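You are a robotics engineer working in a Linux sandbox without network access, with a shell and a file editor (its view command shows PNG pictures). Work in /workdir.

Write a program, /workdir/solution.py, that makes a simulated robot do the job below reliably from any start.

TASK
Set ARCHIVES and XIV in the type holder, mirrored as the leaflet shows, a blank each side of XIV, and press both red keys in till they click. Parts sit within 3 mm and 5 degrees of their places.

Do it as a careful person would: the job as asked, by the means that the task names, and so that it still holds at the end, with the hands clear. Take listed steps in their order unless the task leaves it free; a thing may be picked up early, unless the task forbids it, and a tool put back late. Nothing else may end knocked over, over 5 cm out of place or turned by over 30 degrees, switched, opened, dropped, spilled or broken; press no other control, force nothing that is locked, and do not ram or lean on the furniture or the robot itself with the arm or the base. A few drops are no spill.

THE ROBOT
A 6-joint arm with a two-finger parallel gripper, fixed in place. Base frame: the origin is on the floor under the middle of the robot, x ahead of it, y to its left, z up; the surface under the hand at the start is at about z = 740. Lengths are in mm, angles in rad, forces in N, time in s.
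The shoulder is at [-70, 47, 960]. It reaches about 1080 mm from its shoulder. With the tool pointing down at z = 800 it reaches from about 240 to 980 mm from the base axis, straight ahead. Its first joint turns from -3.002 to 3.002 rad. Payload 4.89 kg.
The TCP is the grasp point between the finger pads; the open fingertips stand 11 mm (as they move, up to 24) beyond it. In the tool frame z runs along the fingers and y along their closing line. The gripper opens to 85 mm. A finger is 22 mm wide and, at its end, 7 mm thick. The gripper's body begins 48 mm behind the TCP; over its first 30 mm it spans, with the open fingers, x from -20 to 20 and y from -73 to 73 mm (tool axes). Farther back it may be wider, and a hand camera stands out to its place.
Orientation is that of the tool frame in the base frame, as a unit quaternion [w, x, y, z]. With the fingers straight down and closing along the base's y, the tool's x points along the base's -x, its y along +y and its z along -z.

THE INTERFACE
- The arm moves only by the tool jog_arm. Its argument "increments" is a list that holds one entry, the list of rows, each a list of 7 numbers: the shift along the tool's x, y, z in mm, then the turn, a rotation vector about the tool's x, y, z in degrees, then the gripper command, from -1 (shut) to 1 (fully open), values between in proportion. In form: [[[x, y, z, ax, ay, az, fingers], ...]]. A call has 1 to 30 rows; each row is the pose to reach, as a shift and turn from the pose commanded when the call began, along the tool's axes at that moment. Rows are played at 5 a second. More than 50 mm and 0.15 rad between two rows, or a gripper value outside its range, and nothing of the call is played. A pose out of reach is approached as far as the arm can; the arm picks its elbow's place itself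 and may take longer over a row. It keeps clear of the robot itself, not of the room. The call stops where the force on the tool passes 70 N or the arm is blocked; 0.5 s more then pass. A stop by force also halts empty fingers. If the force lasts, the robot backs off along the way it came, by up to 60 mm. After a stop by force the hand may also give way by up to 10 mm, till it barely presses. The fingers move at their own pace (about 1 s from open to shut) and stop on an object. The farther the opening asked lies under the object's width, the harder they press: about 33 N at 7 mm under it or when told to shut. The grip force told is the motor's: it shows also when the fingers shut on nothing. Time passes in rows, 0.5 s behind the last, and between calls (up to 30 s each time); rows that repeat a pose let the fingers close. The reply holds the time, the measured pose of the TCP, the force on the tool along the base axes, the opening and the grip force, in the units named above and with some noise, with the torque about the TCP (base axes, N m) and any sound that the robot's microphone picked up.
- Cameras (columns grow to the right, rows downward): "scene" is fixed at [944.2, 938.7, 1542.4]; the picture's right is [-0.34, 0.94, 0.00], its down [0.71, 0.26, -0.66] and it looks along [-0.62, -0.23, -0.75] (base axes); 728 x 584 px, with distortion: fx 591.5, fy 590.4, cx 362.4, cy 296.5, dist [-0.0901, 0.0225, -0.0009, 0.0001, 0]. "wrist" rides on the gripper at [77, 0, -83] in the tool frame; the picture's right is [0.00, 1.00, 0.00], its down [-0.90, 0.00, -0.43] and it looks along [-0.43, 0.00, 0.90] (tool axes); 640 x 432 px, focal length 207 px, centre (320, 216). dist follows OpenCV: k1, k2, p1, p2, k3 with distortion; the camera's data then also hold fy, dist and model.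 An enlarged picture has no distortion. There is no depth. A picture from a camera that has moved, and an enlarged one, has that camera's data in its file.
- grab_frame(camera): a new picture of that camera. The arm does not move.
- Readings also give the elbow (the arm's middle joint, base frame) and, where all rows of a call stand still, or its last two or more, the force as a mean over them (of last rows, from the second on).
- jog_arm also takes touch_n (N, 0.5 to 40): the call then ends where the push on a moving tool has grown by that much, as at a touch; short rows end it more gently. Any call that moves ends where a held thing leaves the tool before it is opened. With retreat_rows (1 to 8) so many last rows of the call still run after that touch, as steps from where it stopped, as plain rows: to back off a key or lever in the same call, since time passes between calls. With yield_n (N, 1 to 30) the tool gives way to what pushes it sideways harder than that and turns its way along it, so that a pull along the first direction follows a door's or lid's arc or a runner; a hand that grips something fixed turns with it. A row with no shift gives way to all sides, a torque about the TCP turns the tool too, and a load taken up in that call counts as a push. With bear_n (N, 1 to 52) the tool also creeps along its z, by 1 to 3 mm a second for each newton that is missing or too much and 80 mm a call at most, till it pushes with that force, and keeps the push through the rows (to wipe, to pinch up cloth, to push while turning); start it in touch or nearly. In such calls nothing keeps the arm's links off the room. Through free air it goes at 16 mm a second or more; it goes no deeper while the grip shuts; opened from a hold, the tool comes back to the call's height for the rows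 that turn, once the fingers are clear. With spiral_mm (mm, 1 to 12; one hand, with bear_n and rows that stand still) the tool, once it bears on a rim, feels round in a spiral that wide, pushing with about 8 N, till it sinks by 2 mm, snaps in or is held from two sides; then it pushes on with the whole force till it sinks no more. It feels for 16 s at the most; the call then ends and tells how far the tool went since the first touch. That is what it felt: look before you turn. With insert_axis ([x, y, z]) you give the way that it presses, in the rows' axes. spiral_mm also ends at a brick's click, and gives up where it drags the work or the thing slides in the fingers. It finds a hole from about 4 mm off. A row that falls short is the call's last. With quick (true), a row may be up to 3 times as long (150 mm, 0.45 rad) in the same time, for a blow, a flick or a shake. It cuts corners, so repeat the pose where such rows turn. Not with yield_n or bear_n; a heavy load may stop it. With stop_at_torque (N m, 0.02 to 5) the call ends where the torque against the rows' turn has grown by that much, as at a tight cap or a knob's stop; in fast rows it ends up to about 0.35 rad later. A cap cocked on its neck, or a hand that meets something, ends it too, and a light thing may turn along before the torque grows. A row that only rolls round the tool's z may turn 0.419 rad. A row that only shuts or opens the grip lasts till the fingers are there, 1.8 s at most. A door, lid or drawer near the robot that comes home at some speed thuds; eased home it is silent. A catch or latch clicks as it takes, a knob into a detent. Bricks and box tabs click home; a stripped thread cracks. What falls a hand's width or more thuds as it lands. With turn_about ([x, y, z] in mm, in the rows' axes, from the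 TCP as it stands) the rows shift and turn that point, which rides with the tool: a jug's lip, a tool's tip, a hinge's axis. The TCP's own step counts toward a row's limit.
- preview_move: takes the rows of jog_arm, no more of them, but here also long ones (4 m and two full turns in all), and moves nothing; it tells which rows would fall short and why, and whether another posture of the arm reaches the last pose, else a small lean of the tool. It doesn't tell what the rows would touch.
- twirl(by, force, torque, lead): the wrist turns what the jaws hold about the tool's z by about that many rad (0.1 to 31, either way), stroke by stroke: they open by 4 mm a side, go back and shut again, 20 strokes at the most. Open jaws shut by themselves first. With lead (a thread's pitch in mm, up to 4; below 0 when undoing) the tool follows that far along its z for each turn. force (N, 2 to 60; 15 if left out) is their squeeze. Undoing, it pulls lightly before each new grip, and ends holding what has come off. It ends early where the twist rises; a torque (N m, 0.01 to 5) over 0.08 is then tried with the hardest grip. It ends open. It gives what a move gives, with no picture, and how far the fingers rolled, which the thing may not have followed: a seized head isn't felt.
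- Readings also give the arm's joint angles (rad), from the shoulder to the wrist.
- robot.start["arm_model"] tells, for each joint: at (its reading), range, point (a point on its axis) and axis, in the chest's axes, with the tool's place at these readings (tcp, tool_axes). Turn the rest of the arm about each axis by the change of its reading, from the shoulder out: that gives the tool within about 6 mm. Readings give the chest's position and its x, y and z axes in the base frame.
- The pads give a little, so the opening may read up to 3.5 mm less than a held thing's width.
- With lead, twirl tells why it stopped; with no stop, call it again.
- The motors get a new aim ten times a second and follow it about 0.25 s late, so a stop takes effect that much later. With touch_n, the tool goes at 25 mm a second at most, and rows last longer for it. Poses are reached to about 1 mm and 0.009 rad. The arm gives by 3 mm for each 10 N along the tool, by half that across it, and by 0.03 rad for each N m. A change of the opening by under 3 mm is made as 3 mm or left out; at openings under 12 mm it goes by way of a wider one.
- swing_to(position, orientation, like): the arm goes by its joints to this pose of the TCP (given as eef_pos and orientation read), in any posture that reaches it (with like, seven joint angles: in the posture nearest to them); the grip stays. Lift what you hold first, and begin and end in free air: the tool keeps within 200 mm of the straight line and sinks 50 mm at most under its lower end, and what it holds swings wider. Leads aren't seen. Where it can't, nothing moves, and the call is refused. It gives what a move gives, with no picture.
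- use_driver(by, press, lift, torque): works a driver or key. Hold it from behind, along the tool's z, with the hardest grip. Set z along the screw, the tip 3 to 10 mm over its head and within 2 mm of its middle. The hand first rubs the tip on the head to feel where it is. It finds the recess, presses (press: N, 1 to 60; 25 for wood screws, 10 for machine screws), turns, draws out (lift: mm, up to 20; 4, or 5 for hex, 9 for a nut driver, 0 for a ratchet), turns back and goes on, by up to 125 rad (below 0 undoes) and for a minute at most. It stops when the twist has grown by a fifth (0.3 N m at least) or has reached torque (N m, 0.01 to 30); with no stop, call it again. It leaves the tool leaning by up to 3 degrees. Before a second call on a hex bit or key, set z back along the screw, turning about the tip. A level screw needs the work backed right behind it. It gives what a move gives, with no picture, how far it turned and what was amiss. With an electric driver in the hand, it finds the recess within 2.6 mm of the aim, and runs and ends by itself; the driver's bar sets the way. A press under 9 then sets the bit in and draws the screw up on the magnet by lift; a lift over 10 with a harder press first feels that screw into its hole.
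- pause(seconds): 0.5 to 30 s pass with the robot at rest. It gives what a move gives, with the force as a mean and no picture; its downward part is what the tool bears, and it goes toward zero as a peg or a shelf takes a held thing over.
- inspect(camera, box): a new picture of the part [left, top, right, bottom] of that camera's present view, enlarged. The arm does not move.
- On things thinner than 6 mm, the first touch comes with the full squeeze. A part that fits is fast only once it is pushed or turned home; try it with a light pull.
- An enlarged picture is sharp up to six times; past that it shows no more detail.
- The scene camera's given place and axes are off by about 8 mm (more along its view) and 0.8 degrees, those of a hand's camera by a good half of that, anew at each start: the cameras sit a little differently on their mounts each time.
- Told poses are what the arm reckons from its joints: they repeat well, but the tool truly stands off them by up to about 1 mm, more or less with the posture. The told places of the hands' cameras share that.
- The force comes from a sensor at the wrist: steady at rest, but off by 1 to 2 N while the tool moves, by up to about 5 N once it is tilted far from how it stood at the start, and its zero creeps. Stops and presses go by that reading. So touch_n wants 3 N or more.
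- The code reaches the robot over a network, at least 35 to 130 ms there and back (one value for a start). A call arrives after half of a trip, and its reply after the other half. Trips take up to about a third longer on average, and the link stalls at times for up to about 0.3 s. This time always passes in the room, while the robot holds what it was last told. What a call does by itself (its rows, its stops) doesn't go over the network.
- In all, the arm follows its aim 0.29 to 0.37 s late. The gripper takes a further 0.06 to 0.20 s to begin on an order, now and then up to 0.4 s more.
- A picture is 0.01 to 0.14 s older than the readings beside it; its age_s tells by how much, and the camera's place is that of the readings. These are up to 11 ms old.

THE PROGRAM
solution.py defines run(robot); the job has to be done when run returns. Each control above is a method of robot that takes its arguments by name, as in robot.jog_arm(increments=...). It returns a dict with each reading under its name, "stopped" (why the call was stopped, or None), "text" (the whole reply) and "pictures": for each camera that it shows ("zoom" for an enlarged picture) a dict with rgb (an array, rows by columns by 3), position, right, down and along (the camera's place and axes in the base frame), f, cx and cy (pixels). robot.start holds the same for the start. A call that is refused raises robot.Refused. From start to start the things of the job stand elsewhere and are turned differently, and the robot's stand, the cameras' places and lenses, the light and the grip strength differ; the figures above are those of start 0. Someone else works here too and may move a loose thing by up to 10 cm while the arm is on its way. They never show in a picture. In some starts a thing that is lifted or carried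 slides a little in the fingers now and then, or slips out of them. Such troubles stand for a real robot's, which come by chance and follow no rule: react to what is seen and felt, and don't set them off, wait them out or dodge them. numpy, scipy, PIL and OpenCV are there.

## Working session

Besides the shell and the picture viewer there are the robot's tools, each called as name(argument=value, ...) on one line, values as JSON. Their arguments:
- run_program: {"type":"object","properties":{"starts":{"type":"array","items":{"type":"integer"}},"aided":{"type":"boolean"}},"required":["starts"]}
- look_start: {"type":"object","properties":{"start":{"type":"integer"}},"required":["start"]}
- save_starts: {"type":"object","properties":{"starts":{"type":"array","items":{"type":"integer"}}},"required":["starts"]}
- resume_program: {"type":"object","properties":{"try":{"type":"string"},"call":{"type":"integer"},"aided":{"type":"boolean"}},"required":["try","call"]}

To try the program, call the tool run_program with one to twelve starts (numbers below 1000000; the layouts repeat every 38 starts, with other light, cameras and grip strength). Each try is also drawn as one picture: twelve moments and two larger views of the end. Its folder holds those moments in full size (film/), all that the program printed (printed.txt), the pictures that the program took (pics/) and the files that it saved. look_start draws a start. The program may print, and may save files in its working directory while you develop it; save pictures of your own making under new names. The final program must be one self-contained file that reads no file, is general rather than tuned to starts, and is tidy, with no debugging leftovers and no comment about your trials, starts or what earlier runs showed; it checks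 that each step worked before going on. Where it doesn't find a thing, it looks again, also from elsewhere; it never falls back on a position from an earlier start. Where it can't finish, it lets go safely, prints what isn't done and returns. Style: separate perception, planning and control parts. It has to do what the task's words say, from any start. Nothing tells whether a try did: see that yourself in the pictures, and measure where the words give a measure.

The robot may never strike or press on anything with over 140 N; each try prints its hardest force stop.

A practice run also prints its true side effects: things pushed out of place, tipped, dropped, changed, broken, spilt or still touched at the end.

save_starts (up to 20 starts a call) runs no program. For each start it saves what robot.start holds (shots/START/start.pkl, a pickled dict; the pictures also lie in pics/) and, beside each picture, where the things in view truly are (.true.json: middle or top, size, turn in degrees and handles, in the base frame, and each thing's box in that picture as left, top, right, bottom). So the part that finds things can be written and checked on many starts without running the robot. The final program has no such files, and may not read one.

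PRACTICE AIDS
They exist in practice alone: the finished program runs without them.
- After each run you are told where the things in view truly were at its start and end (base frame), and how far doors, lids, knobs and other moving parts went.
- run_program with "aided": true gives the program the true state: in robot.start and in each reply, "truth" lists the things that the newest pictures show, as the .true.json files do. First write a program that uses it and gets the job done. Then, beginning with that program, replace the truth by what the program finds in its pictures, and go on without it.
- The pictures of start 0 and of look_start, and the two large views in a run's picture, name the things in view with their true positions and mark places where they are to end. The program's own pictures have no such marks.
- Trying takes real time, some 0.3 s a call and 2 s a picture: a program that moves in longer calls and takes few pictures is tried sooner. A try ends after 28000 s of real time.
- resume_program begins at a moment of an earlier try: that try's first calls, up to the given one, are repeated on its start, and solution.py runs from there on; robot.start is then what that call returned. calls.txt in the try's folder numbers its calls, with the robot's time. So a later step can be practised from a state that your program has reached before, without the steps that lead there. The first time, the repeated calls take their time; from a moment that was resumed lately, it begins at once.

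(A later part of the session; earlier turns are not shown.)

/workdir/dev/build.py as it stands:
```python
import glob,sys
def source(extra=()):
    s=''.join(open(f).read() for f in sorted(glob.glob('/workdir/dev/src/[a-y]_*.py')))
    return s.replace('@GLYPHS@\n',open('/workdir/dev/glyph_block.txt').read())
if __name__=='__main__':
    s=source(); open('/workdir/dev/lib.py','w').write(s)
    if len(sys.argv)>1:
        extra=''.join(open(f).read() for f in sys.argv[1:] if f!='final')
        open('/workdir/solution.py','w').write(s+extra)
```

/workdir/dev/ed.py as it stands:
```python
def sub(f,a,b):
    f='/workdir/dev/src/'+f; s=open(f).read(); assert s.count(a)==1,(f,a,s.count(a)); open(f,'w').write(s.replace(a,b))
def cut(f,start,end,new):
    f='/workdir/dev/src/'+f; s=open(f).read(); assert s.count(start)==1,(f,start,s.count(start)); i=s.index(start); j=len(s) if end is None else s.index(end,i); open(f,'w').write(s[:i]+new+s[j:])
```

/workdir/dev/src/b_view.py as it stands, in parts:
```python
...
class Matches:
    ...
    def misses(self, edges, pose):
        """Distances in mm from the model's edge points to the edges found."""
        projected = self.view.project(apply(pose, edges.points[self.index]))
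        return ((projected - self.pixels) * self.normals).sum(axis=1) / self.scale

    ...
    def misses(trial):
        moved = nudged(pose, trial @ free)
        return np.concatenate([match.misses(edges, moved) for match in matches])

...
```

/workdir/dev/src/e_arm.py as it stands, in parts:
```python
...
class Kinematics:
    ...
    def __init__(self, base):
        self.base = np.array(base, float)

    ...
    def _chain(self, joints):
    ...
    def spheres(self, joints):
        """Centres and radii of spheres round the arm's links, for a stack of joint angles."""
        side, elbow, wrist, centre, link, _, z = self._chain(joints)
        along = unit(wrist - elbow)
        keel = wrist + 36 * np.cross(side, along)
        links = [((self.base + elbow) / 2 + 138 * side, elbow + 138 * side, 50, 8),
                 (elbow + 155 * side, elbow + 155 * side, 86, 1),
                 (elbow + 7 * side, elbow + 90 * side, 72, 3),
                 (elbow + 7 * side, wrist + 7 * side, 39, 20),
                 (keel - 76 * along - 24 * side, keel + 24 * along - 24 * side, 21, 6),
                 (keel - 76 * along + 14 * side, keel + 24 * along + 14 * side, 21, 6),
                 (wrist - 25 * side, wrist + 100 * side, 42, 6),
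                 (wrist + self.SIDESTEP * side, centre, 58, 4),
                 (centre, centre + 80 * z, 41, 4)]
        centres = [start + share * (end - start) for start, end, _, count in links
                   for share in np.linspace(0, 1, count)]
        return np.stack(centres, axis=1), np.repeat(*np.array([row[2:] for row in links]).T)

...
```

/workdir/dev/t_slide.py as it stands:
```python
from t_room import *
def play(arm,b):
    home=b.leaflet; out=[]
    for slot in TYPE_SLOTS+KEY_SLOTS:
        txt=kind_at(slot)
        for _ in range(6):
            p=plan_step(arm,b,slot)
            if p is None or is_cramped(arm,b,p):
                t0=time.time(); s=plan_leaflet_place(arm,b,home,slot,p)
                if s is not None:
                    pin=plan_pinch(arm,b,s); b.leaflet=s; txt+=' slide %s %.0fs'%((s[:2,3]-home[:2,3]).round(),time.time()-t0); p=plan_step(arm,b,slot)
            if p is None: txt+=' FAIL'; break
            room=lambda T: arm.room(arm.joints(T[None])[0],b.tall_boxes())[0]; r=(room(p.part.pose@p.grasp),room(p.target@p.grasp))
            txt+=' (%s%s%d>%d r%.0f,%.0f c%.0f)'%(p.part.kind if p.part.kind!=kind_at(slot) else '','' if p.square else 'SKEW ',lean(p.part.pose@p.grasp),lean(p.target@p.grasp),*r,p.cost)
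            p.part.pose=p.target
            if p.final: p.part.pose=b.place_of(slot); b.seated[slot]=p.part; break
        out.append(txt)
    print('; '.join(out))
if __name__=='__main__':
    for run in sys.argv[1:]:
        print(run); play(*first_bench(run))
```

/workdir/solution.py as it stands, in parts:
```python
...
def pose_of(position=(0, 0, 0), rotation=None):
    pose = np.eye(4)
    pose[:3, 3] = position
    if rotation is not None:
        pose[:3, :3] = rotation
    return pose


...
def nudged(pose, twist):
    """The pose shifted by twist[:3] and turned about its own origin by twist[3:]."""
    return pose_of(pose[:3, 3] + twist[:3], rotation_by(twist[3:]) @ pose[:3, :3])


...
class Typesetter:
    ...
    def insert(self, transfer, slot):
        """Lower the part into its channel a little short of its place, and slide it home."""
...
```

```bash
cd /workdir/dev; cat src/b_view.py src/d_parts.py | head -640
```

```text
# =================================================================================================
# Perception: pictures and edge fitting
# =================================================================================================

class View:
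    """A picture with its camera's pose, its colour maps and what of the hand stands in it."""

    def __init__(self, picture, camera=None, hand=()):
        axes = np.column_stack([picture["right"], picture["down"], picture["along"]])
        told = pose_of(picture["position"], Rotation.from_matrix(axes).as_matrix())
        self.camera = told if camera is None else camera
        self.hand = list(hand)
        self.focal = np.array([picture["f"], picture.get("fy", picture["f"])], float)
        self.centre = np.array([picture["cx"], picture["cy"]], float) - 0.5
        self.radial = np.array(picture.get("dist", np.zeros(5)), float)[:2]
        rgb = cv2.GaussianBlur(np.asarray(picture["rgb"], np.float32), (0, 0), 0.7)
        self.size = np.array(rgb.shape[1::-1])
        self.lab = cv2.cvtColor(rgb / 255, cv2.COLOR_RGB2Lab) * np.float32([1, 1.5, 1.5])
        red, green, blue = np.log(rgb + 8).transpose(2, 0, 1)
        # Ratios of the colours hardly change in a shadow. Warmth grows from steel over felt to
        # wood; tint is high on brass and low on red.
        self.light = np.ascontiguousarray(green)
        self.warmth = red - blue
        self.tint = 2 * green - red - blue

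    @property
    def eye(self):
        return self.camera[:3, 3]

    def project(self, points):
        local = (points - self.eye) @ self.camera[:3, :3]
        depth = local[..., 2:]
        flat = np.where(depth > 1, local[..., :2] / np.maximum(depth, 1), 1e3)
        if self.radial.any():
            square = np.minimum((flat ** 2).sum(axis=-1, keepdims=True), 1.5)
            flat = flat * (1 + self.radial[0] * square + self.radial[1] * square ** 2)
        return flat * self.focal + self.centre

    def rays(self):
        """The direction in which each pixel looks, but for distortion."""
        pixels = np.stack(np.meshgrid(*map(np.arange, self.size)), axis=-1)
        flat = (pixels - self.centre) / self.focal
        return np.concatenate([flat, np.ones_like(flat[..., :1])], axis=-1) @ self.camera[:3, :3].T

    def along_ray(self, points, z):
        """Where the lines of sight through some points reach a height."""
        rays = points - self.eye
        return self.eye + rays * (z - self.eye[2]) / rays[..., 2:]

    def middle_at(self, z):
        """The point at a height that shows in the middle of the picture."""
        flat = (self.size / 2 - self.centre) / self.focal
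        return self.along_ray(apply(self.camera, (*flat, 1)), z)

    def pixels_per_mm(self, point):
        return self.focal[0] / max((point - self.eye) @ self.camera[:3, 2], 1)

    def shows(self, points, blockers=(), border=2):
        """Whether each point lies in the picture and is hidden by neither hand nor blockers."""
        pixels = self.project(points)
        shown = ((pixels >= border) & (pixels <= self.size - 1 - border)).all(axis=-1)
        for box in itertools.chain(self.hand, blockers):
            shown &= ~box.hides(self.eye, points)
        return shown

    def sample(self, image, points):
        """The values of one of the maps at a 2-D array of points."""
        return sample_pixels(image, self.project(points))


def sample_pixels(image, pixels):
    pixels = np.clip(pixels, -1e4, 1e4).astype(np.float32)
    return cv2.remap(image, pixels, None, cv2.INTER_LINEAR, borderMode=cv2.BORDER_REPLICATE)


def hand_boxes(tool, gap):
    """Boxes round the fingers and the gripper's body."""
    tip, inner = fingertip_z(gap), gap / 2
    boxes = [box_between(tool, (-24, -75, -48), (24, 75, -110))]
    for side in (-1, 1):
        boxes += [box_between(tool, (-12, side * (inner + .6), tip + .8),
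                              (12, side * (inner + 9), tip - 20)),
                  box_between(tool, (-12, side * (inner + .6), tip - 10),
                              (12, side * (inner + 17), tip - 40)),
                  box_between(tool, (-21, side * (inner - 2), tip - 34),
                              (21, side * max(inner + 40, 66), -60))]
    return boxes


@dataclass
class Edges:
    """Points on a model's edges, with the edge's direction and the normals of its two faces."""
    points: np.ndarray
    along: np.ndarray
    faces: np.ndarray
    glyph: np.ndarray


def edges_from(segments, spacing):
    """Edges from segments (start, end, normal of one face, of the other, belongs to a glyph)."""
    rows = []
    for start, end, one, other, glyph in segments:
        start, end = np.array(start, float), np.array(end, float)
        length = np.linalg.norm(end - start)
        count = int(round(length / spacing - (0 if glyph else 0.5)))
        rows += [(start + (end - start) * (i + 0.5) / count, (end - start) / length,
                  (one, other), glyph) for i in range(count)]
    return Edges(*(np.array(column) for column in zip(*rows)))


def flat_outline(corners, z, glyph=False):
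    """Segments round a level polygon that is seen from above."""
    return [((*a, z), (*b, z), UP, UP, glyph) for a, b in zip(corners, np.roll(corners, -1, 0))]


def rectangle(half_x, half_y, y=0.0):
    return np.array([(-half_x, -half_y), (half_x, -half_y), (half_x, half_y),
                     (-half_x, half_y)]) + (0, y)


def body_profile(kind):
    """The x-z outline of a part's body, anticlockwise; the body is this drawn out along y."""
    x, _, z = SIZE[kind] / 2
    if kind == "key":
        nose, shoulder = KEY_NOSE_WIDTH / 2, KEY_NOSE_LENGTH - z
        return np.array([(-nose, -z), (nose, -z), (x, shoulder), (x, z), (-x, z), (-x, shoulder)])
    top = z - RELIEF if kind in GLYPHS else z
    return np.array([(-x, -z), (x, -z), (x, top), (-x, top)])


def body_corners(kind):
    return np.array([(x, side * SIZE[kind][1] / 2, z)
                     for x, z in body_profile(kind) for side in (-1, 1)])


@lru_cache(None)
def part_edges(kind):
    profile, y = body_profile(kind), SIZE[kind][1] / 2
    following = np.roll(profile, -1, 0)
    normals = unit(np.array([(dz, 0, -dx) for dx, dz in following - profile]))
    segments = []
    for i, ((x0, z0), (x1, z1)) in enumerate(zip(profile, following)):
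        segments.append(((x0, -y, z0), (x0, y, z0), normals[i - 1], normals[i], False))
        segments += [((x0, side * y, z0), (x1, side * y, z1), normals[i], (0, side, 0), False)
                     for side in (-1, 1)]
    if kind in GLYPHS:
        for outline in glyph_outlines(kind):
            segments += flat_outline(outline, SIZE[kind][2] / 2, glyph=True)
    return edges_from(segments, 1.6)


@lru_cache(None)
def holder_edges():
    bevel = 0.4
    segments = flat_outline(rectangle(*HOLDER_SIZE[:2] / 2 - bevel / 2), 0)
    for y in CHANNEL_Y:
        segments += flat_outline(
            rectangle(CHANNEL_LENGTH / 2 + bevel, CHANNEL_WIDTH / 2 + bevel, y), 0)
    return edges_from(segments, 3.0)


@lru_cache(None)
def tray_edges():
    return edges_from(flat_outline(rectangle(*TRAY_SIZE[:2] / 2 - TRAY_RIM), TRAY_FLOOR + 1), 6.0)


@dataclass
class Matches:
    """Where one view shows a model's edge points: pixel, normal there, and the edge's contrast."""
    view: View
    index: np.ndarray
    pixels: np.ndarray
    normals: np.ndarray
    contrast: np.ndarray
    scale: float

    def misses(self, edges, pose):
        """Distances in mm from the model's edge points to the edges found."""
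        projected = self.view.project(apply(pose, edges.points[self.index]))
        return ((projected - self.pixels) * self.normals).sum(axis=1) / self.scale

    def weights(self):
        return np.clip(self.contrast / 2.5, 0, 1) ** 2


def match_edges(edges, pose, view, reach, blockers=()):
    """Look across each visible edge point, up to `reach` mm, for the strongest change of colour."""
    points = apply(pose, edges.points)
    facing = np.einsum("nfk,nk->nf", edges.faces @ pose[:3, :3].T, unit(view.eye - points))
    grazing = (facing.min(axis=1) > 0) & (facing.min(axis=1) < 0.2)
    index = np.flatnonzero((facing.max(axis=1) > 0.05) & ~grazing & view.shows(points, blockers, 4))
    if len(index) < 4:
        return None
    points = points[index]
    scale = view.pixels_per_mm(points.mean(axis=0))
    pixels = view.project(points)
    along = unit(view.project(points + edges.along[index] @ pose[:3, :3].T) - pixels)
    normals = np.column_stack([-along[:, 1], along[:, 0]])
    span = max(reach * scale, 2.0)
    steps = np.arange(-np.ceil(2 * span) - 7, np.ceil(2 * span) + 8) / 2
    across = pixels[:, None] + steps[:, None] * normals[:, None]
    profile = sum(sample_pixels(view.lab, across + k * along[:, None]) for k in (-1.5, 0, 1.5)) / 3
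    slope = 2 * ndimage.gaussian_filter1d(profile, 0.8, axis=1, order=1, mode="nearest")
    strength = np.linalg.norm(slope, axis=2)
    glyph = edges.glyph[index]
    strength[glyph] *= slope[glyph, :, 0] < 0
    # Smoothing again makes one edge of the two flanks of a thin highlight on a bevel.
    strength = ndimage.gaussian_filter1d(strength, 3.0, axis=1, mode="nearest")
    best = (strength * np.exp(-0.5 * (steps / span) ** 2))[:, 6:-6].argmax(axis=1) + 6
    before, peak, after = (strength[np.arange(len(index)), best + k] for k in (-1, 0, 1))
    fine = np.clip((after - before) / np.maximum(2 * (2 * peak - before - after), 1e-6), -1.5, 1.5)
    found = pixels + (steps[best] + fine / 2)[:, None] * normals
    return Matches(view, index, found, normals, peak, scale)


def freedoms(shifts, turns=(), axes=np.eye(3)):
    """Twists that a fit may use, from (axis number, spread) pairs; turns in degrees."""
    return np.array(
        [np.r_[axes[:, axis] * spread, 0, 0, 0] for axis, spread in shifts]
        + [np.r_[0, 0, 0, axes[:, axis] * np.radians(spread)] for axis, spread in turns])


FLAT = freedoms([(0, 20), (1, 20)], [(2, 20)])
LEVEL = freedoms([(0, 20), (1, 20), (2, 4)], [(2, 20)])
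FREE = freedoms([(0, 20), (1, 20), (2, 10)], [(0, 15), (1, 15), (2, 20)])


def fit_pose(edges, pose, views, free, reaches, blockers=()):
    """Move a model along the twists `free` till its edges lie on those of the views.

    Gives the pose and the share of the visible edge points that found an edge in their place.
    """
    amounts, matches = np.zeros(len(free)), []

    def misses(trial):
        moved = nudged(pose, trial @ free)
        return np.concatenate([match.misses(edges, moved) for match in matches])

    for reach in reaches:
        current = nudged(pose, amounts @ free)
        matches = [match for view in views
                   if (match := match_edges(edges, current, view, reach, blockers))]
        if not matches:
            return pose, 0.0
        contrast = np.concatenate([match.weights() for match in matches])
        blur = np.concatenate([np.full(len(match.index), 1 / match.scale) for match in matches])
        tolerance = np.maximum(reach / 3, 0.6 * blur)
        miss = misses(amounts)
        jacobian = np.column_stack([(misses(amounts + 0.01 * step) - miss) / 0.01
                                    for step in np.eye(len(free))])
        change = np.zeros(len(free))
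        for _ in range(6):
            left = miss + jacobian @ change
            weight = contrast / (1 + (left / tolerance) ** 2) ** 2 / (2 * tolerance) ** 2
            change = -np.linalg.solve(jacobian.T * weight @ jacobian + np.eye(len(free)),
                                      jacobian.T @ (weight * miss) + amounts)
        amounts = amounts + change
    hit = abs(misses(amounts)) < np.maximum(0.45, blur)
    return nudged(pose, amounts @ free), float(np.mean(hit * np.minimum(4 * contrast, 1)))


def edge_evidence(edges, pose, views, blockers=()):
    """The count of visible edge points that lie on an edge, less a part of those that do not."""
    matches = [match for view in views if (match := match_edges(edges, pose, view, 1.0, blockers))]
    return sum((np.exp(-(match.misses(edges, pose) / 0.5) ** 2) * np.minimum(match.contrast, 1)
                - 0.35).sum() for match in matches)


def fit_holder(guess, view, free, blockers=()):
    """The best fit of the holder within about 15 mm of a guess; its many lines give false ones."""
    edges = holder_edges()
    fits = [fit_pose(edges, guess @ pose_of(shift), [view], free, (6, 4, 3, 2, 1.5), blockers)[0]
            for shift in grid(14, 14, 7).reshape(-1, 3)]
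    return max(fits, key=lambda fit: edge_evidence(edges, fit, [view], blockers))


def calibrate_mount(mount, holder, views):
    """Fit the hand camera's mount and the holder's pose to views from all round.

    Gives both, and the share of the views that agree with them; the views get the new mount.
    """
    edges = holder_edges()
    spread = np.r_[np.full(3, 3.5), np.radians([.4, .4, .4]), 30, 30, 0.5, np.radians(20)]

    def unpack(amounts):
        values = amounts * spread
        new_mount = nudged(mount, values[:6])
        for view in views:
            view.camera = view.tool @ new_mount
        return new_mount, nudged(holder, np.r_[values[6:9], 0, 0, values[9]])

    def misses(amounts):
        pose = unpack(amounts)[1]
        miss = np.concatenate([match.misses(edges, pose) * match.weights() for match in matches])
        return np.r_[miss / (1 + (miss / 0.5) ** 2) ** 0.25, 1.5 * amounts]

    # The fit starts from the edges that each view shows by itself, whatever the mount's error.
    matches = own = [match for view in views
                     if (match := match_edges(edges, fit_holder(holder, view, LEVEL), view, 2.0))]
    amounts = np.zeros(len(spread))
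    for reach in (2.0, 1.5, 1.0, 1.0):
        if len(matches) < 3:
            return mount, holder, 0.0
        amounts = optimize.least_squares(misses, amounts).x
        new_mount, pose = unpack(amounts)
        matches = [match for view in views if (match := match_edges(edges, pose, view, reach))]
    return new_mount, pose, np.mean([np.mean(abs(match.misses(edges, pose)) < 1.5) > 0.7
                                     for match in own])


# =================================================================================================
# Perception: letters, blanks and keys
# =================================================================================================

WIDE_REACH, NEAR_REACH = (4, 2.5, 1.5, 1), (1.5, 1, 1)


def material_of(kind):
    return {"blank": "steel", "key": "red"}.get(kind, "brass")


def material_map(view, material):
    """How much each pixel looks like a material, from 0 to 1."""
    if material == "steel":
        coldest = np.percentile(view.warmth, 0.5)
        return np.clip(1.2 - (view.warmth - coldest) / 0.2, 0, 1)
    if material == "red":
        return np.clip((-view.tint - 0.3) / 0.3, 0, 1)
    return np.clip((view.tint - 0.5) / 0.3, 0, 1)


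@lru_cache(None)
def glyph_image(letter, blur):
    """The glyph at ten pixels a millimetre, round pixel (200, 200)."""
    image = np.zeros((401, 401), np.float32)
    cv2.fillPoly(image, [np.int32(outline * 10 + 200.5) for outline in glyph_outlines(letter)], 1)
    return cv2.GaussianBlur(image, (0, 0), 10 * blur)


def glyph_pattern(letter, points, blur):
    """The glyph's brightness at points of its plane, and which of them lie over the body."""
    return (sample_pixels(glyph_image(letter, blur), points[..., :2] * 10 + 200).ravel(),
            in_rectangle(points, *SIZE[letter][:2] / 2 - 0.4).ravel())


@lru_cache(None)
def glyph_filters():
    """For each letter and yaw: a zero-mean pattern of unit power, and the body's mask."""
    names = list(itertools.product(GLYPHS, np.radians(np.arange(0, 360, 10))))
    drawn = [glyph_pattern(letter, grid(17, 17, 1) @ rotation_by(yaw * UP), 0.7)
             for letter, yaw in names]
    patterns, masks = map(np.float32, zip(*drawn))
    patterns = (patterns - (dot(patterns, masks) / masks.sum(axis=1))[:, None]) * masks
    return names, unit(patterns), masks


def glyph_likeness(letter, pose, view):
    """Correlation between a letter's glyph and what the view shows in its place."""
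    cells, top = grid(13, 13, 0.35), pose @ pose_of(SIZE[letter][2] / 2 * UP)
    points, eye = apply(top, cells), apply(inverse(top), view.eye)
    behind = cells + (cells - eye) * RELIEF / max(eye[2], 1)
    counts = in_rectangle(behind, *SIZE[letter][:2] / 2 - 0.6) & view.shows(points)
    pattern, on_body = glyph_pattern(letter, cells, 0.3)
    seen = view.sample(view.light - view.tint, points).ravel()
    return float(correlation(seen, pattern, on_body & counts.ravel()))


def fitted(kind, pose, views, reaches, blockers=(), free=FLAT):
    """A part fitted to the views' edges, starting from a pose."""
    edges = part_edges(kind)
    pose, share = fit_pose(edges, pose, views, free, reaches, blockers)
    return Part(kind, pose, share, edge_evidence(edges, pose, views, blockers) / len(views))


def find_letters(view, floor_at, blockers):
    """The letters that stand with their glyphs up."""
    height = SIZE["A"][2]
    cells = grid(210, 210, 1) + view.middle_at(TABLE_Z + TRAY_FLOOR + height)
    blur = 0.5 * view.pixels_per_mm(cells[210, 210])
    face = view.sample(cv2.GaussianBlur(view.light - view.tint, (0, 0), blur), cells)
    brass = view.sample(material_map(view, "brass"), cells) * view.shows(cells, blockers)
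    likely = (ndimage.uniform_filter(brass, 19) > 0.25) & ndimage.binary_erosion(
        view.shows(cells), iterations=14)
    rows, columns = np.nonzero(likely)
    if not len(rows):
        return []
    windows = np.lib.stride_tricks.sliding_window_view(np.pad(face - face.mean(), 17), (35, 35))
    windows = windows[rows, columns].reshape(len(rows), -1)
    names, patterns, masks = glyph_filters()
    power = windows ** 2 @ masks.T - (windows @ masks.T) ** 2 / masks.sum(axis=1)
    scores = windows @ patterns.T / np.sqrt(np.maximum(power, 0) + 0.01 * masks.sum(axis=1))
    letters, points = [], cells[rows, columns]
    while scores.max() > 0.62:
        near = np.linalg.norm(points - points[scores.max(axis=1).argmax()], axis=1)
        local, fits = np.flatnonzero(near < 7), []
        for letter, chosen in zip(GLYPHS, np.split(np.arange(len(names)), len(GLYPHS))):
            block = scores[np.ix_(local, chosen)]
            if block.max() < scores.max() - 0.15:
                continue
            cell, turn = np.unravel_index(block.argmax(), block.shape)
            top = view.along_ray(points[local[cell]], floor_at(points[local[cell]]) + height)
            pose = level_pose(top - height / 2 * UP, names[chosen[turn]][1])
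            fits += [fitted(letter, pose @ level_pose((0, 0, 0), flip), [view], NEAR_REACH)
                     for flip in (0, np.pi)]
        # The stem of an I is also part of other glyphs, which then explain more edges.
        likeness = np.array([glyph_likeness(fit.kind, fit.pose, view) for fit in fits])
        if likeness.max() > 0.72:
            merit = np.array([fit.evidence for fit in fits]) + 200 * likeness
            letters.append(fits[np.where(likeness > likeness.max() - 0.12, merit, 0).argmax()])
        scores[near < 14] = 0
    return letters


def find_patches(view, material, floor_at, blockers):
    """Strengths and middles of part-sized patches of a material that no known thing explains."""
    step = 1.5
    cells = grid(210, 210, step) + view.middle_at(TABLE_Z + 20)
    layer = view.sample(material_map(view, material), cells)
    shown = view.shows(cells, blockers)
    if material == "steel":
        x, y = SIZE["blank"][:2] / 2
        strength, _ = rotated_search(
            [np.where(shown, layer, 0.5)],
            lambda points: [contrast_filter(in_rectangle(points, x - 2, y - 3), in_rectangle(
                points, x + 6, y + 6) & ~in_rectangle(points, x + 1.5, y + 1.5))],
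            40, step, np.radians(np.arange(0, 180, 10)))
        strength *= shown
    else:
        solid = cv2.morphologyEx(layer * shown, cv2.MORPH_OPEN, np.ones((6, 6), np.uint8))
        strength = cv2.GaussianBlur(solid, (0, 0), 7 / step)
    patches = []
    while strength.max() > 0.45:
        best = np.unravel_index(strength.argmax(), strength.shape)
        patches.append((float(strength[best]), cells[best]))
        strength[np.linalg.norm(cells - cells[best], axis=-1) < 26] = 0
    if material == "steel":  # Felt has nearly the colour of steel, so the edges count as well.
        for index, (strength, point) in enumerate(patches):
            pose = place_by_outline("blank", np.eye(3), [view], point, floor_at(point))
            share = fitted("blank", pose, [view], WIDE_REACH).share
            patches[index] = (strength + share - 0.6, point)
    return patches


def place_by_outline(kind, face, views, point, floor):
    """The pose near a point, resting on a face, in which a part best covers its colour."""
    step = 1.5
    cells = grid(60, 60, step) + (*point[:2], floor)
    cells = [view.along_ray(cells + (point[2] - floor) * UP, floor) for view in views]
    layers = [view.sample(material_map(view, material_of(kind)), seen)
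              for view, seen in zip(views, cells)]
    best_score, best = -np.inf, None
    for yaw in np.radians(np.arange(0, 180, 12)):
        pose = resting_pose(kind, rotation_by(yaw * UP) @ face, point, floor)
        box = Box(pose, SIZE[kind] / 2)
        if kind == "blank":  # Its sides mirror the surroundings, so only its top counts.
            top = shifted(pose, (pose[2, 3] - floor) * UP)
            box = Box(top, box.half * (abs(face[2]) < 0.5) + 0.1)
        response = 0
        for view, seen, layer in zip(views, cells, layers):
            inside = box.hides(view.eye, seen)
            ring = ndimage.binary_dilation(inside, iterations=4) & ~inside
            response += cv2.filter2D(layer, -1, np.float32(contrast_filter(inside, ring)))
        response = response[30:-30, 30:-30]
        if response.max() > best_score:
            row, column = np.unravel_index(response.argmax(), response.shape)
            shift = step * np.array([column - 10, row - 10, 0])
            best_score, best = response.max(), shifted(pose, shift)
    return best


def same_place(kind, pose, other):
    distance, angle = misfit(kind, pose, other)
    return distance < 6 and angle < 0.45


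def flat_fits(kind, views, point, floor, blockers):
    """Fits of a part near a point, for each way in which it can lie flat on a floor."""
    faces, fits = resting_rotations(), []
    for face in faces[:1] + faces[1:5:2]:
        start, tried = place_by_outline(kind, face, views, point, floor), []
        for over, quarters in itertools.product((0, np.pi), range(4)):
            turn = rotation_by(quarters * np.pi / 2 * UP) @ start[:3, :3]
            pose = pose_of(start[:3, 3], turn @ rotation_by(over * face[0]))
            if not any(same_place(kind, pose, other) for other in tried):
                tried.append(pose)
                fits.append(fitted(kind, pose, views, WIDE_REACH, blockers))
    return fits


def leaning_fits(flat, views, blockers):
    """Fits of a part that leans on something, starting from one of it lying flat."""
    level = [axis for axis in flat.pose[:3, :3].T if abs(axis[2]) < 0.5]
    twists = [np.r_[10 * abs(tilt) * UP, tilt * axis] for axis in level for tilt in (-0.4, 0.4)]
    return [fitted(flat.kind, nudged(flat.pose, twist), views, (6, *WIDE_REACH), blockers, FREE)
            for twist in (np.zeros(6), *twists)]


def identify(kinds, views, point, floors, blockers):
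    """Which of the kinds lies near a point, and how. Gives the part and its lead over any rival."""
    fits = sorted((fit for kind, floor in itertools.product(kinds, floors)
                   for fit in flat_fits(kind, views, point, floor, blockers)),
                  key=lambda fit: -fit.evidence)
    best = fits[0]
    if best.share < 0.7:
        leaning = max((fit for flat in fits[:8] for fit in leaning_fits(flat, views, blockers)),
                      key=lambda fit: fit.evidence)
        best = leaning if leaning.share > best.share + 0.12 else best
    rival = max(fit.evidence for fit in fits
                if fit.kind != best.kind or not same_place(best.kind, best.pose, fit.pose))
    return best, best.evidence - rival


def edge_field(view):
    """The direction of the edge at each pixel, as cosine and sine of twice its angle."""
    dx, dy = (cv2.Sobel(view.lab, -1, *order) / 8 for order in ((1, 0), (0, 1)))
    doubled = np.dstack([dot(dy, dy) - dot(dx, dx), -2 * dot(dx, dy)])
    doubled /= np.linalg.norm(doubled, axis=-1, keepdims=True) + 1
    return cv2.GaussianBlur(doubled, (0, 0), 1.3 * view.pixels_per_mm(view.middle_at(TABLE_Z)))


def edge_response(edges, rotation, places, view, directions):
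    """How well a model's edges run along those of a view, for each of some nearby places."""
    middle = places.mean(axis=0)
    facing = edges.faces @ rotation.T @ unit(view.eye - middle)
    index = np.flatnonzero(facing.max(axis=1) > 0.05)[::3]
    points, along = edges.points[index] @ rotation.T, edges.along[index] @ rotation.T
    x, y = unit(view.project(middle + points + along) - view.project(middle + points)).T
    seen = view.sample(directions, places[:, None] + points)
    return np.einsum("pnk,kn->p", seen, np.array([x * x - y * y, 2 * x * y])) / len(index)


def find_blank_by_edges(views, supports, blockers):
    """The best fit of a blank that lies or leans with its lowest corner at a support's height."""
    fields, starts = [edge_field(view) for view in views], []
    for roll, pitch, yaw in itertools.product(np.radians(np.arange(0, 180, 22.5)), (0, -0.35, 0.35),
                                              np.radians(np.arange(0, 180, 10))):
        rotation = Rotation.from_euler("xyz", (roll, pitch, yaw)).as_matrix()
        places = supports + half_height("blank", rotation) * UP
        response = sum(edge_response(part_edges("blank"), rotation, places, *pair)
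                       for pair in zip(views, fields))
        starts.append((response.max(), pose_of(places[response.argmax()], rotation)))
    return max((fitted("blank", pose, views, WIDE_REACH, blockers, FREE)
                for _, pose in sorted(starts, key=lambda start: -start[0])[:20]),
               key=lambda fit: fit.evidence)


def stands_upright(pose):
    return pose[2, 2] > 0.9


def colour_cover(part, views, blockers=()):
    """The share of a part's uppermost face that has the colour of its material."""
    axis = abs(part.pose[2, :3]).argmax()
    face = np.roll(grid(0.36, 0.36, 0.09) + (0, 0, 0.5 * np.sign(part.pose[2, axis])), axis + 1, -1)
    points = apply(part.pose, face * SIZE[part.kind])
    material = material_of(part.kind)
    values = np.concatenate([
        view.sample(material_map(view, material), points)[view.shows(points, blockers)]
        for view in views])
    return float(values.mean()) if len(values) else 0.0


def convincing(part, views, blockers=()):
    """Whether the views bear a fitted part out, by its edges and by its glyph or its colour."""
    if part.share < 0.42:
        return False
    if part.kind in GLYPHS and stands_upright(part.pose):
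        return max(glyph_likeness(part.kind, part.pose, view) for view in views) > 0.68
    return part.share + colour_cover(part, views, blockers) / 3 > 0.72


def find_again(part, views, blockers):
    """The part as the views show it within some millimetres of its last pose, or None."""
    turns = (0, np.pi) if part.kind in NEARLY_SAME_BOTH_WAYS and stands_upright(part.pose) else (0,)
    for shifts in (np.zeros((1, 3)), grid(3.5, 3.5, 3.5).reshape(-1, 3)):
        fits = [fitted(part.kind, shifted(part.pose @ level_pose((0, 0, 0), turn), shift), views,
                       WIDE_REACH[1:], blockers) for shift in shifts for turn in turns]
        best = max((fit for fit in fits if convincing(fit, views, blockers)),
                   key=lambda fit: fit.evidence, default=None)
        if best and best.share > 0.7:
            break
    return best


def find_in_hand(kind, pose, view, blockers):
    """A held part as the view shows it, or None; it may have slid and turned between the pads."""
    axes = view.tool[:3, :3]

    def attempt(across, down, turned, slide, turn):
        twist = np.r_[across * axes[:, 0] - down * UP, np.radians(turned) * axes[:, 1]]
        free = freedoms([(0, slide), (1, 1), (2, slide)], [(0, 0.5), (1, turn), (2, 0.7)], axes)
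        reaches = WIDE_REACH if turned else WIDE_REACH[1:]
        return fitted(kind, nudged(pose, twist), [view], reaches, blockers, free)

    def merit(fit):
        """A plain block shows few edges, so any slide counts against a fit, least of all a sag."""
        (x, y, z), (distance, angle) = fit.position - pose[:3, 3], offset(pose, fit.pose)
        return fit.evidence - distance - 1.5 * np.degrees(angle) - 3 * (np.hypot(x, y) + max(z, 0))

    fits = [attempt(0, 0, 0, 0.7, 1)]
    fits += [attempt(*start, 2, 1.5) for start in itertools.product((-3, 0, 3), (0, 3, 6, 9), (0,))]
    fits += [attempt(*start, 4, 6) for start in itertools.product((-4, 0, 4), (0, 5), (-14, 14))]
    best = max(fits, key=merit)
    return best if best.share > 0.4 else None
```

```bash
cd /workdir/dev; python3 build.py final; cp ../solution.py sol_030.py; cp -r src src_bak_030; python3 - <<'E'
import ast,re,collections
s=open('/workdir/solution.py').read(); t=ast.parse(s)
words=collections.Counter(re.findall(r'[A-Za-z_]\w*',s))
names=set()
for n in ast.walk(t):
    if isinstance(n,(ast.FunctionDef,ast.ClassDef)): names.add(n.name)
    if isinstance(n,ast.Name) and isinstance(n.ctx,ast.Store): names.add(n.id)
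    if isinstance(n,ast.alias): names.add(n.asname or n.name)
    if isinstance(n,ast.arg): names.add(n.arg)
print('once:',[n for n in names if words[n]<2])
# unused locals per function
for f in ast.walk(t):
    if isinstance(f,ast.FunctionDef):
        st={n.id for n in ast.walk(f) if isinstance(n,ast.Name) and isinstance(n.ctx,ast.Store)}|{a.arg for a in f.args.args}
        ld={n.id for n in ast.walk(f) if isinstance(n,ast.Name) and isinstance(n.ctx,ast.Load)}
        u=st-ld-{'_','self'}
        if u: print(f.name,u)
print([l for l in s.splitlines() if len(l)>100], len(s.splitlines()))
print(re.findall(r'.*(?:open\(|pickle|truth|start \d|trial|TODO|debug).*',s))
E
grep -n "#" ../solution.py | grep -v "=====" | cut -c1-130; sed -n '/^GLYPHS/,+6p' ../solution.py | cut -c1-110
```

```text
once: []
spheres {'link'}
[] 2492
['    def misses(trial):', '        moved = nudged(pose, trial @ free)']
18:# Models of the things
23:# The holder's frame lies in the middle of its top: x runs from the red seats along the channels,
24:# y points to the side marked HEAD.
34:# The leaflet's sheet and its darker patches: left, top, right, bottom, grey level.
42:# A part's frame lies in its middle and is the holder's when the part is set: x along the line,
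43:# y to the head of the glyph, z up. O and T are spare letters that stay where they are.
50:KEY_TRAVEL = 1.7  # A key rests this high on its catch till it is pressed.
53:# Each line from the closed end of its channel to the red seat, as the leaflet shows.
59:# Outlines of the mirrored glyphs as seen from above, in tenths of a millimetre: "x,y x,y ...",
60:# with "|" before the outline of a hole.
100:# The hand, in the tool frame.
118:# Geometry
317:# Perception: pictures and edge fitting
335:        # Ratios of the colours hardly change in a shadow. Warmth grows from steel over felt to
336:        # wood; tint is high on brass and low on red.
522:    # Smoothing again makes one edge of the two flanks of a thin highlight on a bevel.
612:    # The fit starts from the edges that each view shows by itself, whatever the mount's error.
627:# Perception: holder, trays, leaflet and clutter
795:# Perception: letters, blanks and keys
888:        # The stem of an I is also part of other glyphs, which then explain more edges.
919:    if material == "steel":  # Felt has nearly the colour of steel, so the edges count as well.
938:        if kind == "blank":  # Its sides mirror the surroundings, so only its top counts.
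1091:# Planning: the bench, the arm and the room between them
1206:# The gripper's links and body, its plug and the camera on its bracket.
1297:# Planning: ways and looks
1371:# Planning: grasps and regrasps
1612:    # Work spots are tried with the part upright or as it lies; only then on its other faces.
1674:# Planning: moving the leaflet aside, and pressing the keys
1753:# Control: the hand
1757:PAD_OVERLAP = 2.6  # The pads cover the edges of what they hold, so these are not relied on.
1826:        for _ in range(2):  # The force is noisy while the tool moves, so a touch is tried twice.
1878:            # The arm gives under the load, so each step adds to the force rather than the depth.
1907:# Control: looking
2014:        # A close view may show hardly any edge across the channels, so that shift is held stiff.
2178:# The job
2350:        # The pads turn the part square and draw it to their middle.
2489:        except Exception as error:  # Whatever ends the work, the hand is still emptied and lifted.
GLYPHS = {
    "A": "-18,-95 -18,-85 -39,-81 -20,-32 50,-32 68,-81 45,-85 44,-94 58,-96 102,-95 102,-85 "
         "89,-81 86,-78 21,95 -20,96 -87,-80 -102,-86 -101,-96 | -13,-17 -16,-15 14,64 45,-15 "
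         "44,-16",
    "R": "-42,-95 11,-15 33,-15 35,-16 35,-81 11,-86 11,-95 102,-95 101,-85 80,-81 79,78 81,81 "
         "102,84 104,86 104,95 -7,95 -37,89 -57,78 -66,67 -71,54 -72,36 -70,24 -64,10 -54,-1 "
         "-34,-12 -82,-79 -86,-83 -104,-86 -104,-95 | -4,2 -13,6 -22,16 -27,33 -27,51 -23,64 "
```

```bash
cd /workdir/dev; grep -n "View(" src/*.py; cat > /tmp/e.py <<'E'
import sys; sys.path.insert(0,'/workdir/dev')
from ed import *
sub('e_arm.py',"side, elbow, wrist, centre, link, _, z = self._chain(joints)","side, elbow, wrist, centre, *_, z = self._chain(joints)")
sub('b_view.py',"""    def misses(trial):
        moved = nudged(pose, trial @ free)""","""    def misses(values):
        moved = nudged(pose, values @ free)""")
sub('b_view.py',"""    def __init__(self, picture, camera=None, hand=()):""","""    def __init__(self, picture):""")
sub('b_view.py',"""        told = pose_of(picture["position"], Rotation.from_matrix(axes).as_matrix())
        self.camera = told if camera is None else camera
        self.hand = list(hand)
""","""        self.camera = pose_of(picture["position"], Rotation.from_matrix(axes).as_matrix())
        self.tool, self.hand = None, []
""")
sub('e_arm.py',"""        links = [((self.base""","""        # Each row: where a string of spheres starts and ends, their radius and their count.
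        links = [((self.base""")
E
python3 /tmp/e.py; python3 build.py final; cp ../solution.py sol_030.py; rm -rf src_bak_030; cp -r src src_bak_030; sed -n 92,128p src/h_survey.py; python3 t_slide.py 029_start80
```

```text
src/g_control.py:21:        self.frame = View(robot.start["pictures"]["wrist"])
src/g_control.py:136:        return View(self.robot.grab_frame(camera="scene")["pictures"]["scene"])
src/g_control.py:150:        view = View(picture)
        hand, bench = self.hand, self.bench
        close, outward = [], hand.joints[0]
        for roll, aside in ((2.3, 0), (1.15, 70), (0, 0), (-1.15, -70), (-2.3, 0)):
            heading = outward + np.pi - roll
            target = bench.holder[:3, 3] + rotation_by(heading * UP) @ (0, aside, 0)
            if self.look(target, 220 if aside else CLOSE_DISTANCE, heading=heading):
                close.append(self.view_holder())
        mount, holder = hand.mount, bench.holder
        for _ in range(3):
            mount, holder, agreeing = calibrate_mount(mount, holder, close + views)
            if agreeing > 0.8:
                hand.mount, bench.holder = mount, holder
                return
        raise Trouble("the views of the holder do not agree")

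    def sight_holder(self, view):
        """Whether the holder is still where it was; its pose is taken anew."""
        bench = self.bench
        blockers = bench.part_boxes() + self.hand.held_boxes(view.tool)
        # A close view may show hardly any edge across the channels, so that shift is held stiff.
        free = freedoms([(0, 0.25), (1, 20), (2, 4)], [(2, 20)], bench.holder[:3, :3])
        pose, share = fit_pose(holder_edges(), bench.holder, [view], free, WIDE_REACH, blockers)
        if share < 0.4 or offset(pose, bench.holder)[0] > 4:
            return False
        bench.move_holder(pose)
        return True

    def find_holder_again(self):
        """Look for the holder from above, in and round its last place."""
        hand, bench, edges = self.hand, self.bench, holder_edges()
        for heading in yaw_of(hand.tool) + np.array([0, 2.1, -2.1]):
            if not self.look(bench.holder[:3, 3], SCAN_DISTANCE, heading=heading):
                continue
            view = hand.view(box_between(bench.holder, (-200, -160, 0), (200, 160, 0)).corners())
            held = hand.held_boxes(hand.tool)
            guesses = [bench.holder, find_holder([view], bench.holder[:3, 3], 260, held)]
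            fits = [fit_holder(guess, view, FLAT, held) for guess in guesses
029_start80
A (20>20 r12,15 c10) (10>10 r15,15 c2); R (-20>-20 r13,15 c11) (10>10 r15,15 c2); C (0>0 r15,15 c2); H (45>45 r15,15 c10) (0>0 r15,15 c1); I (0>0 r15,15 c3); V (0>0 r15,15 c1); E (35>35 r15,15 c6); S (0>0 r15,15 c2); blank (0>0 r15,15 c1); X (0>0 r15,15 c1); I slide [-49.  51.] 6s (SKEW 47>47 r4,15 c33) (0>0 r15,15 c3); V (10>10 r15,15 c2); blank (0>0 r15,15 c1); key (-35>55 r15,15 c11) (0>0 r15,15 c2); key (0>0 r15,15 c17) (-35>55 r15,15 c11) (0>0 r15,15 c2)
```

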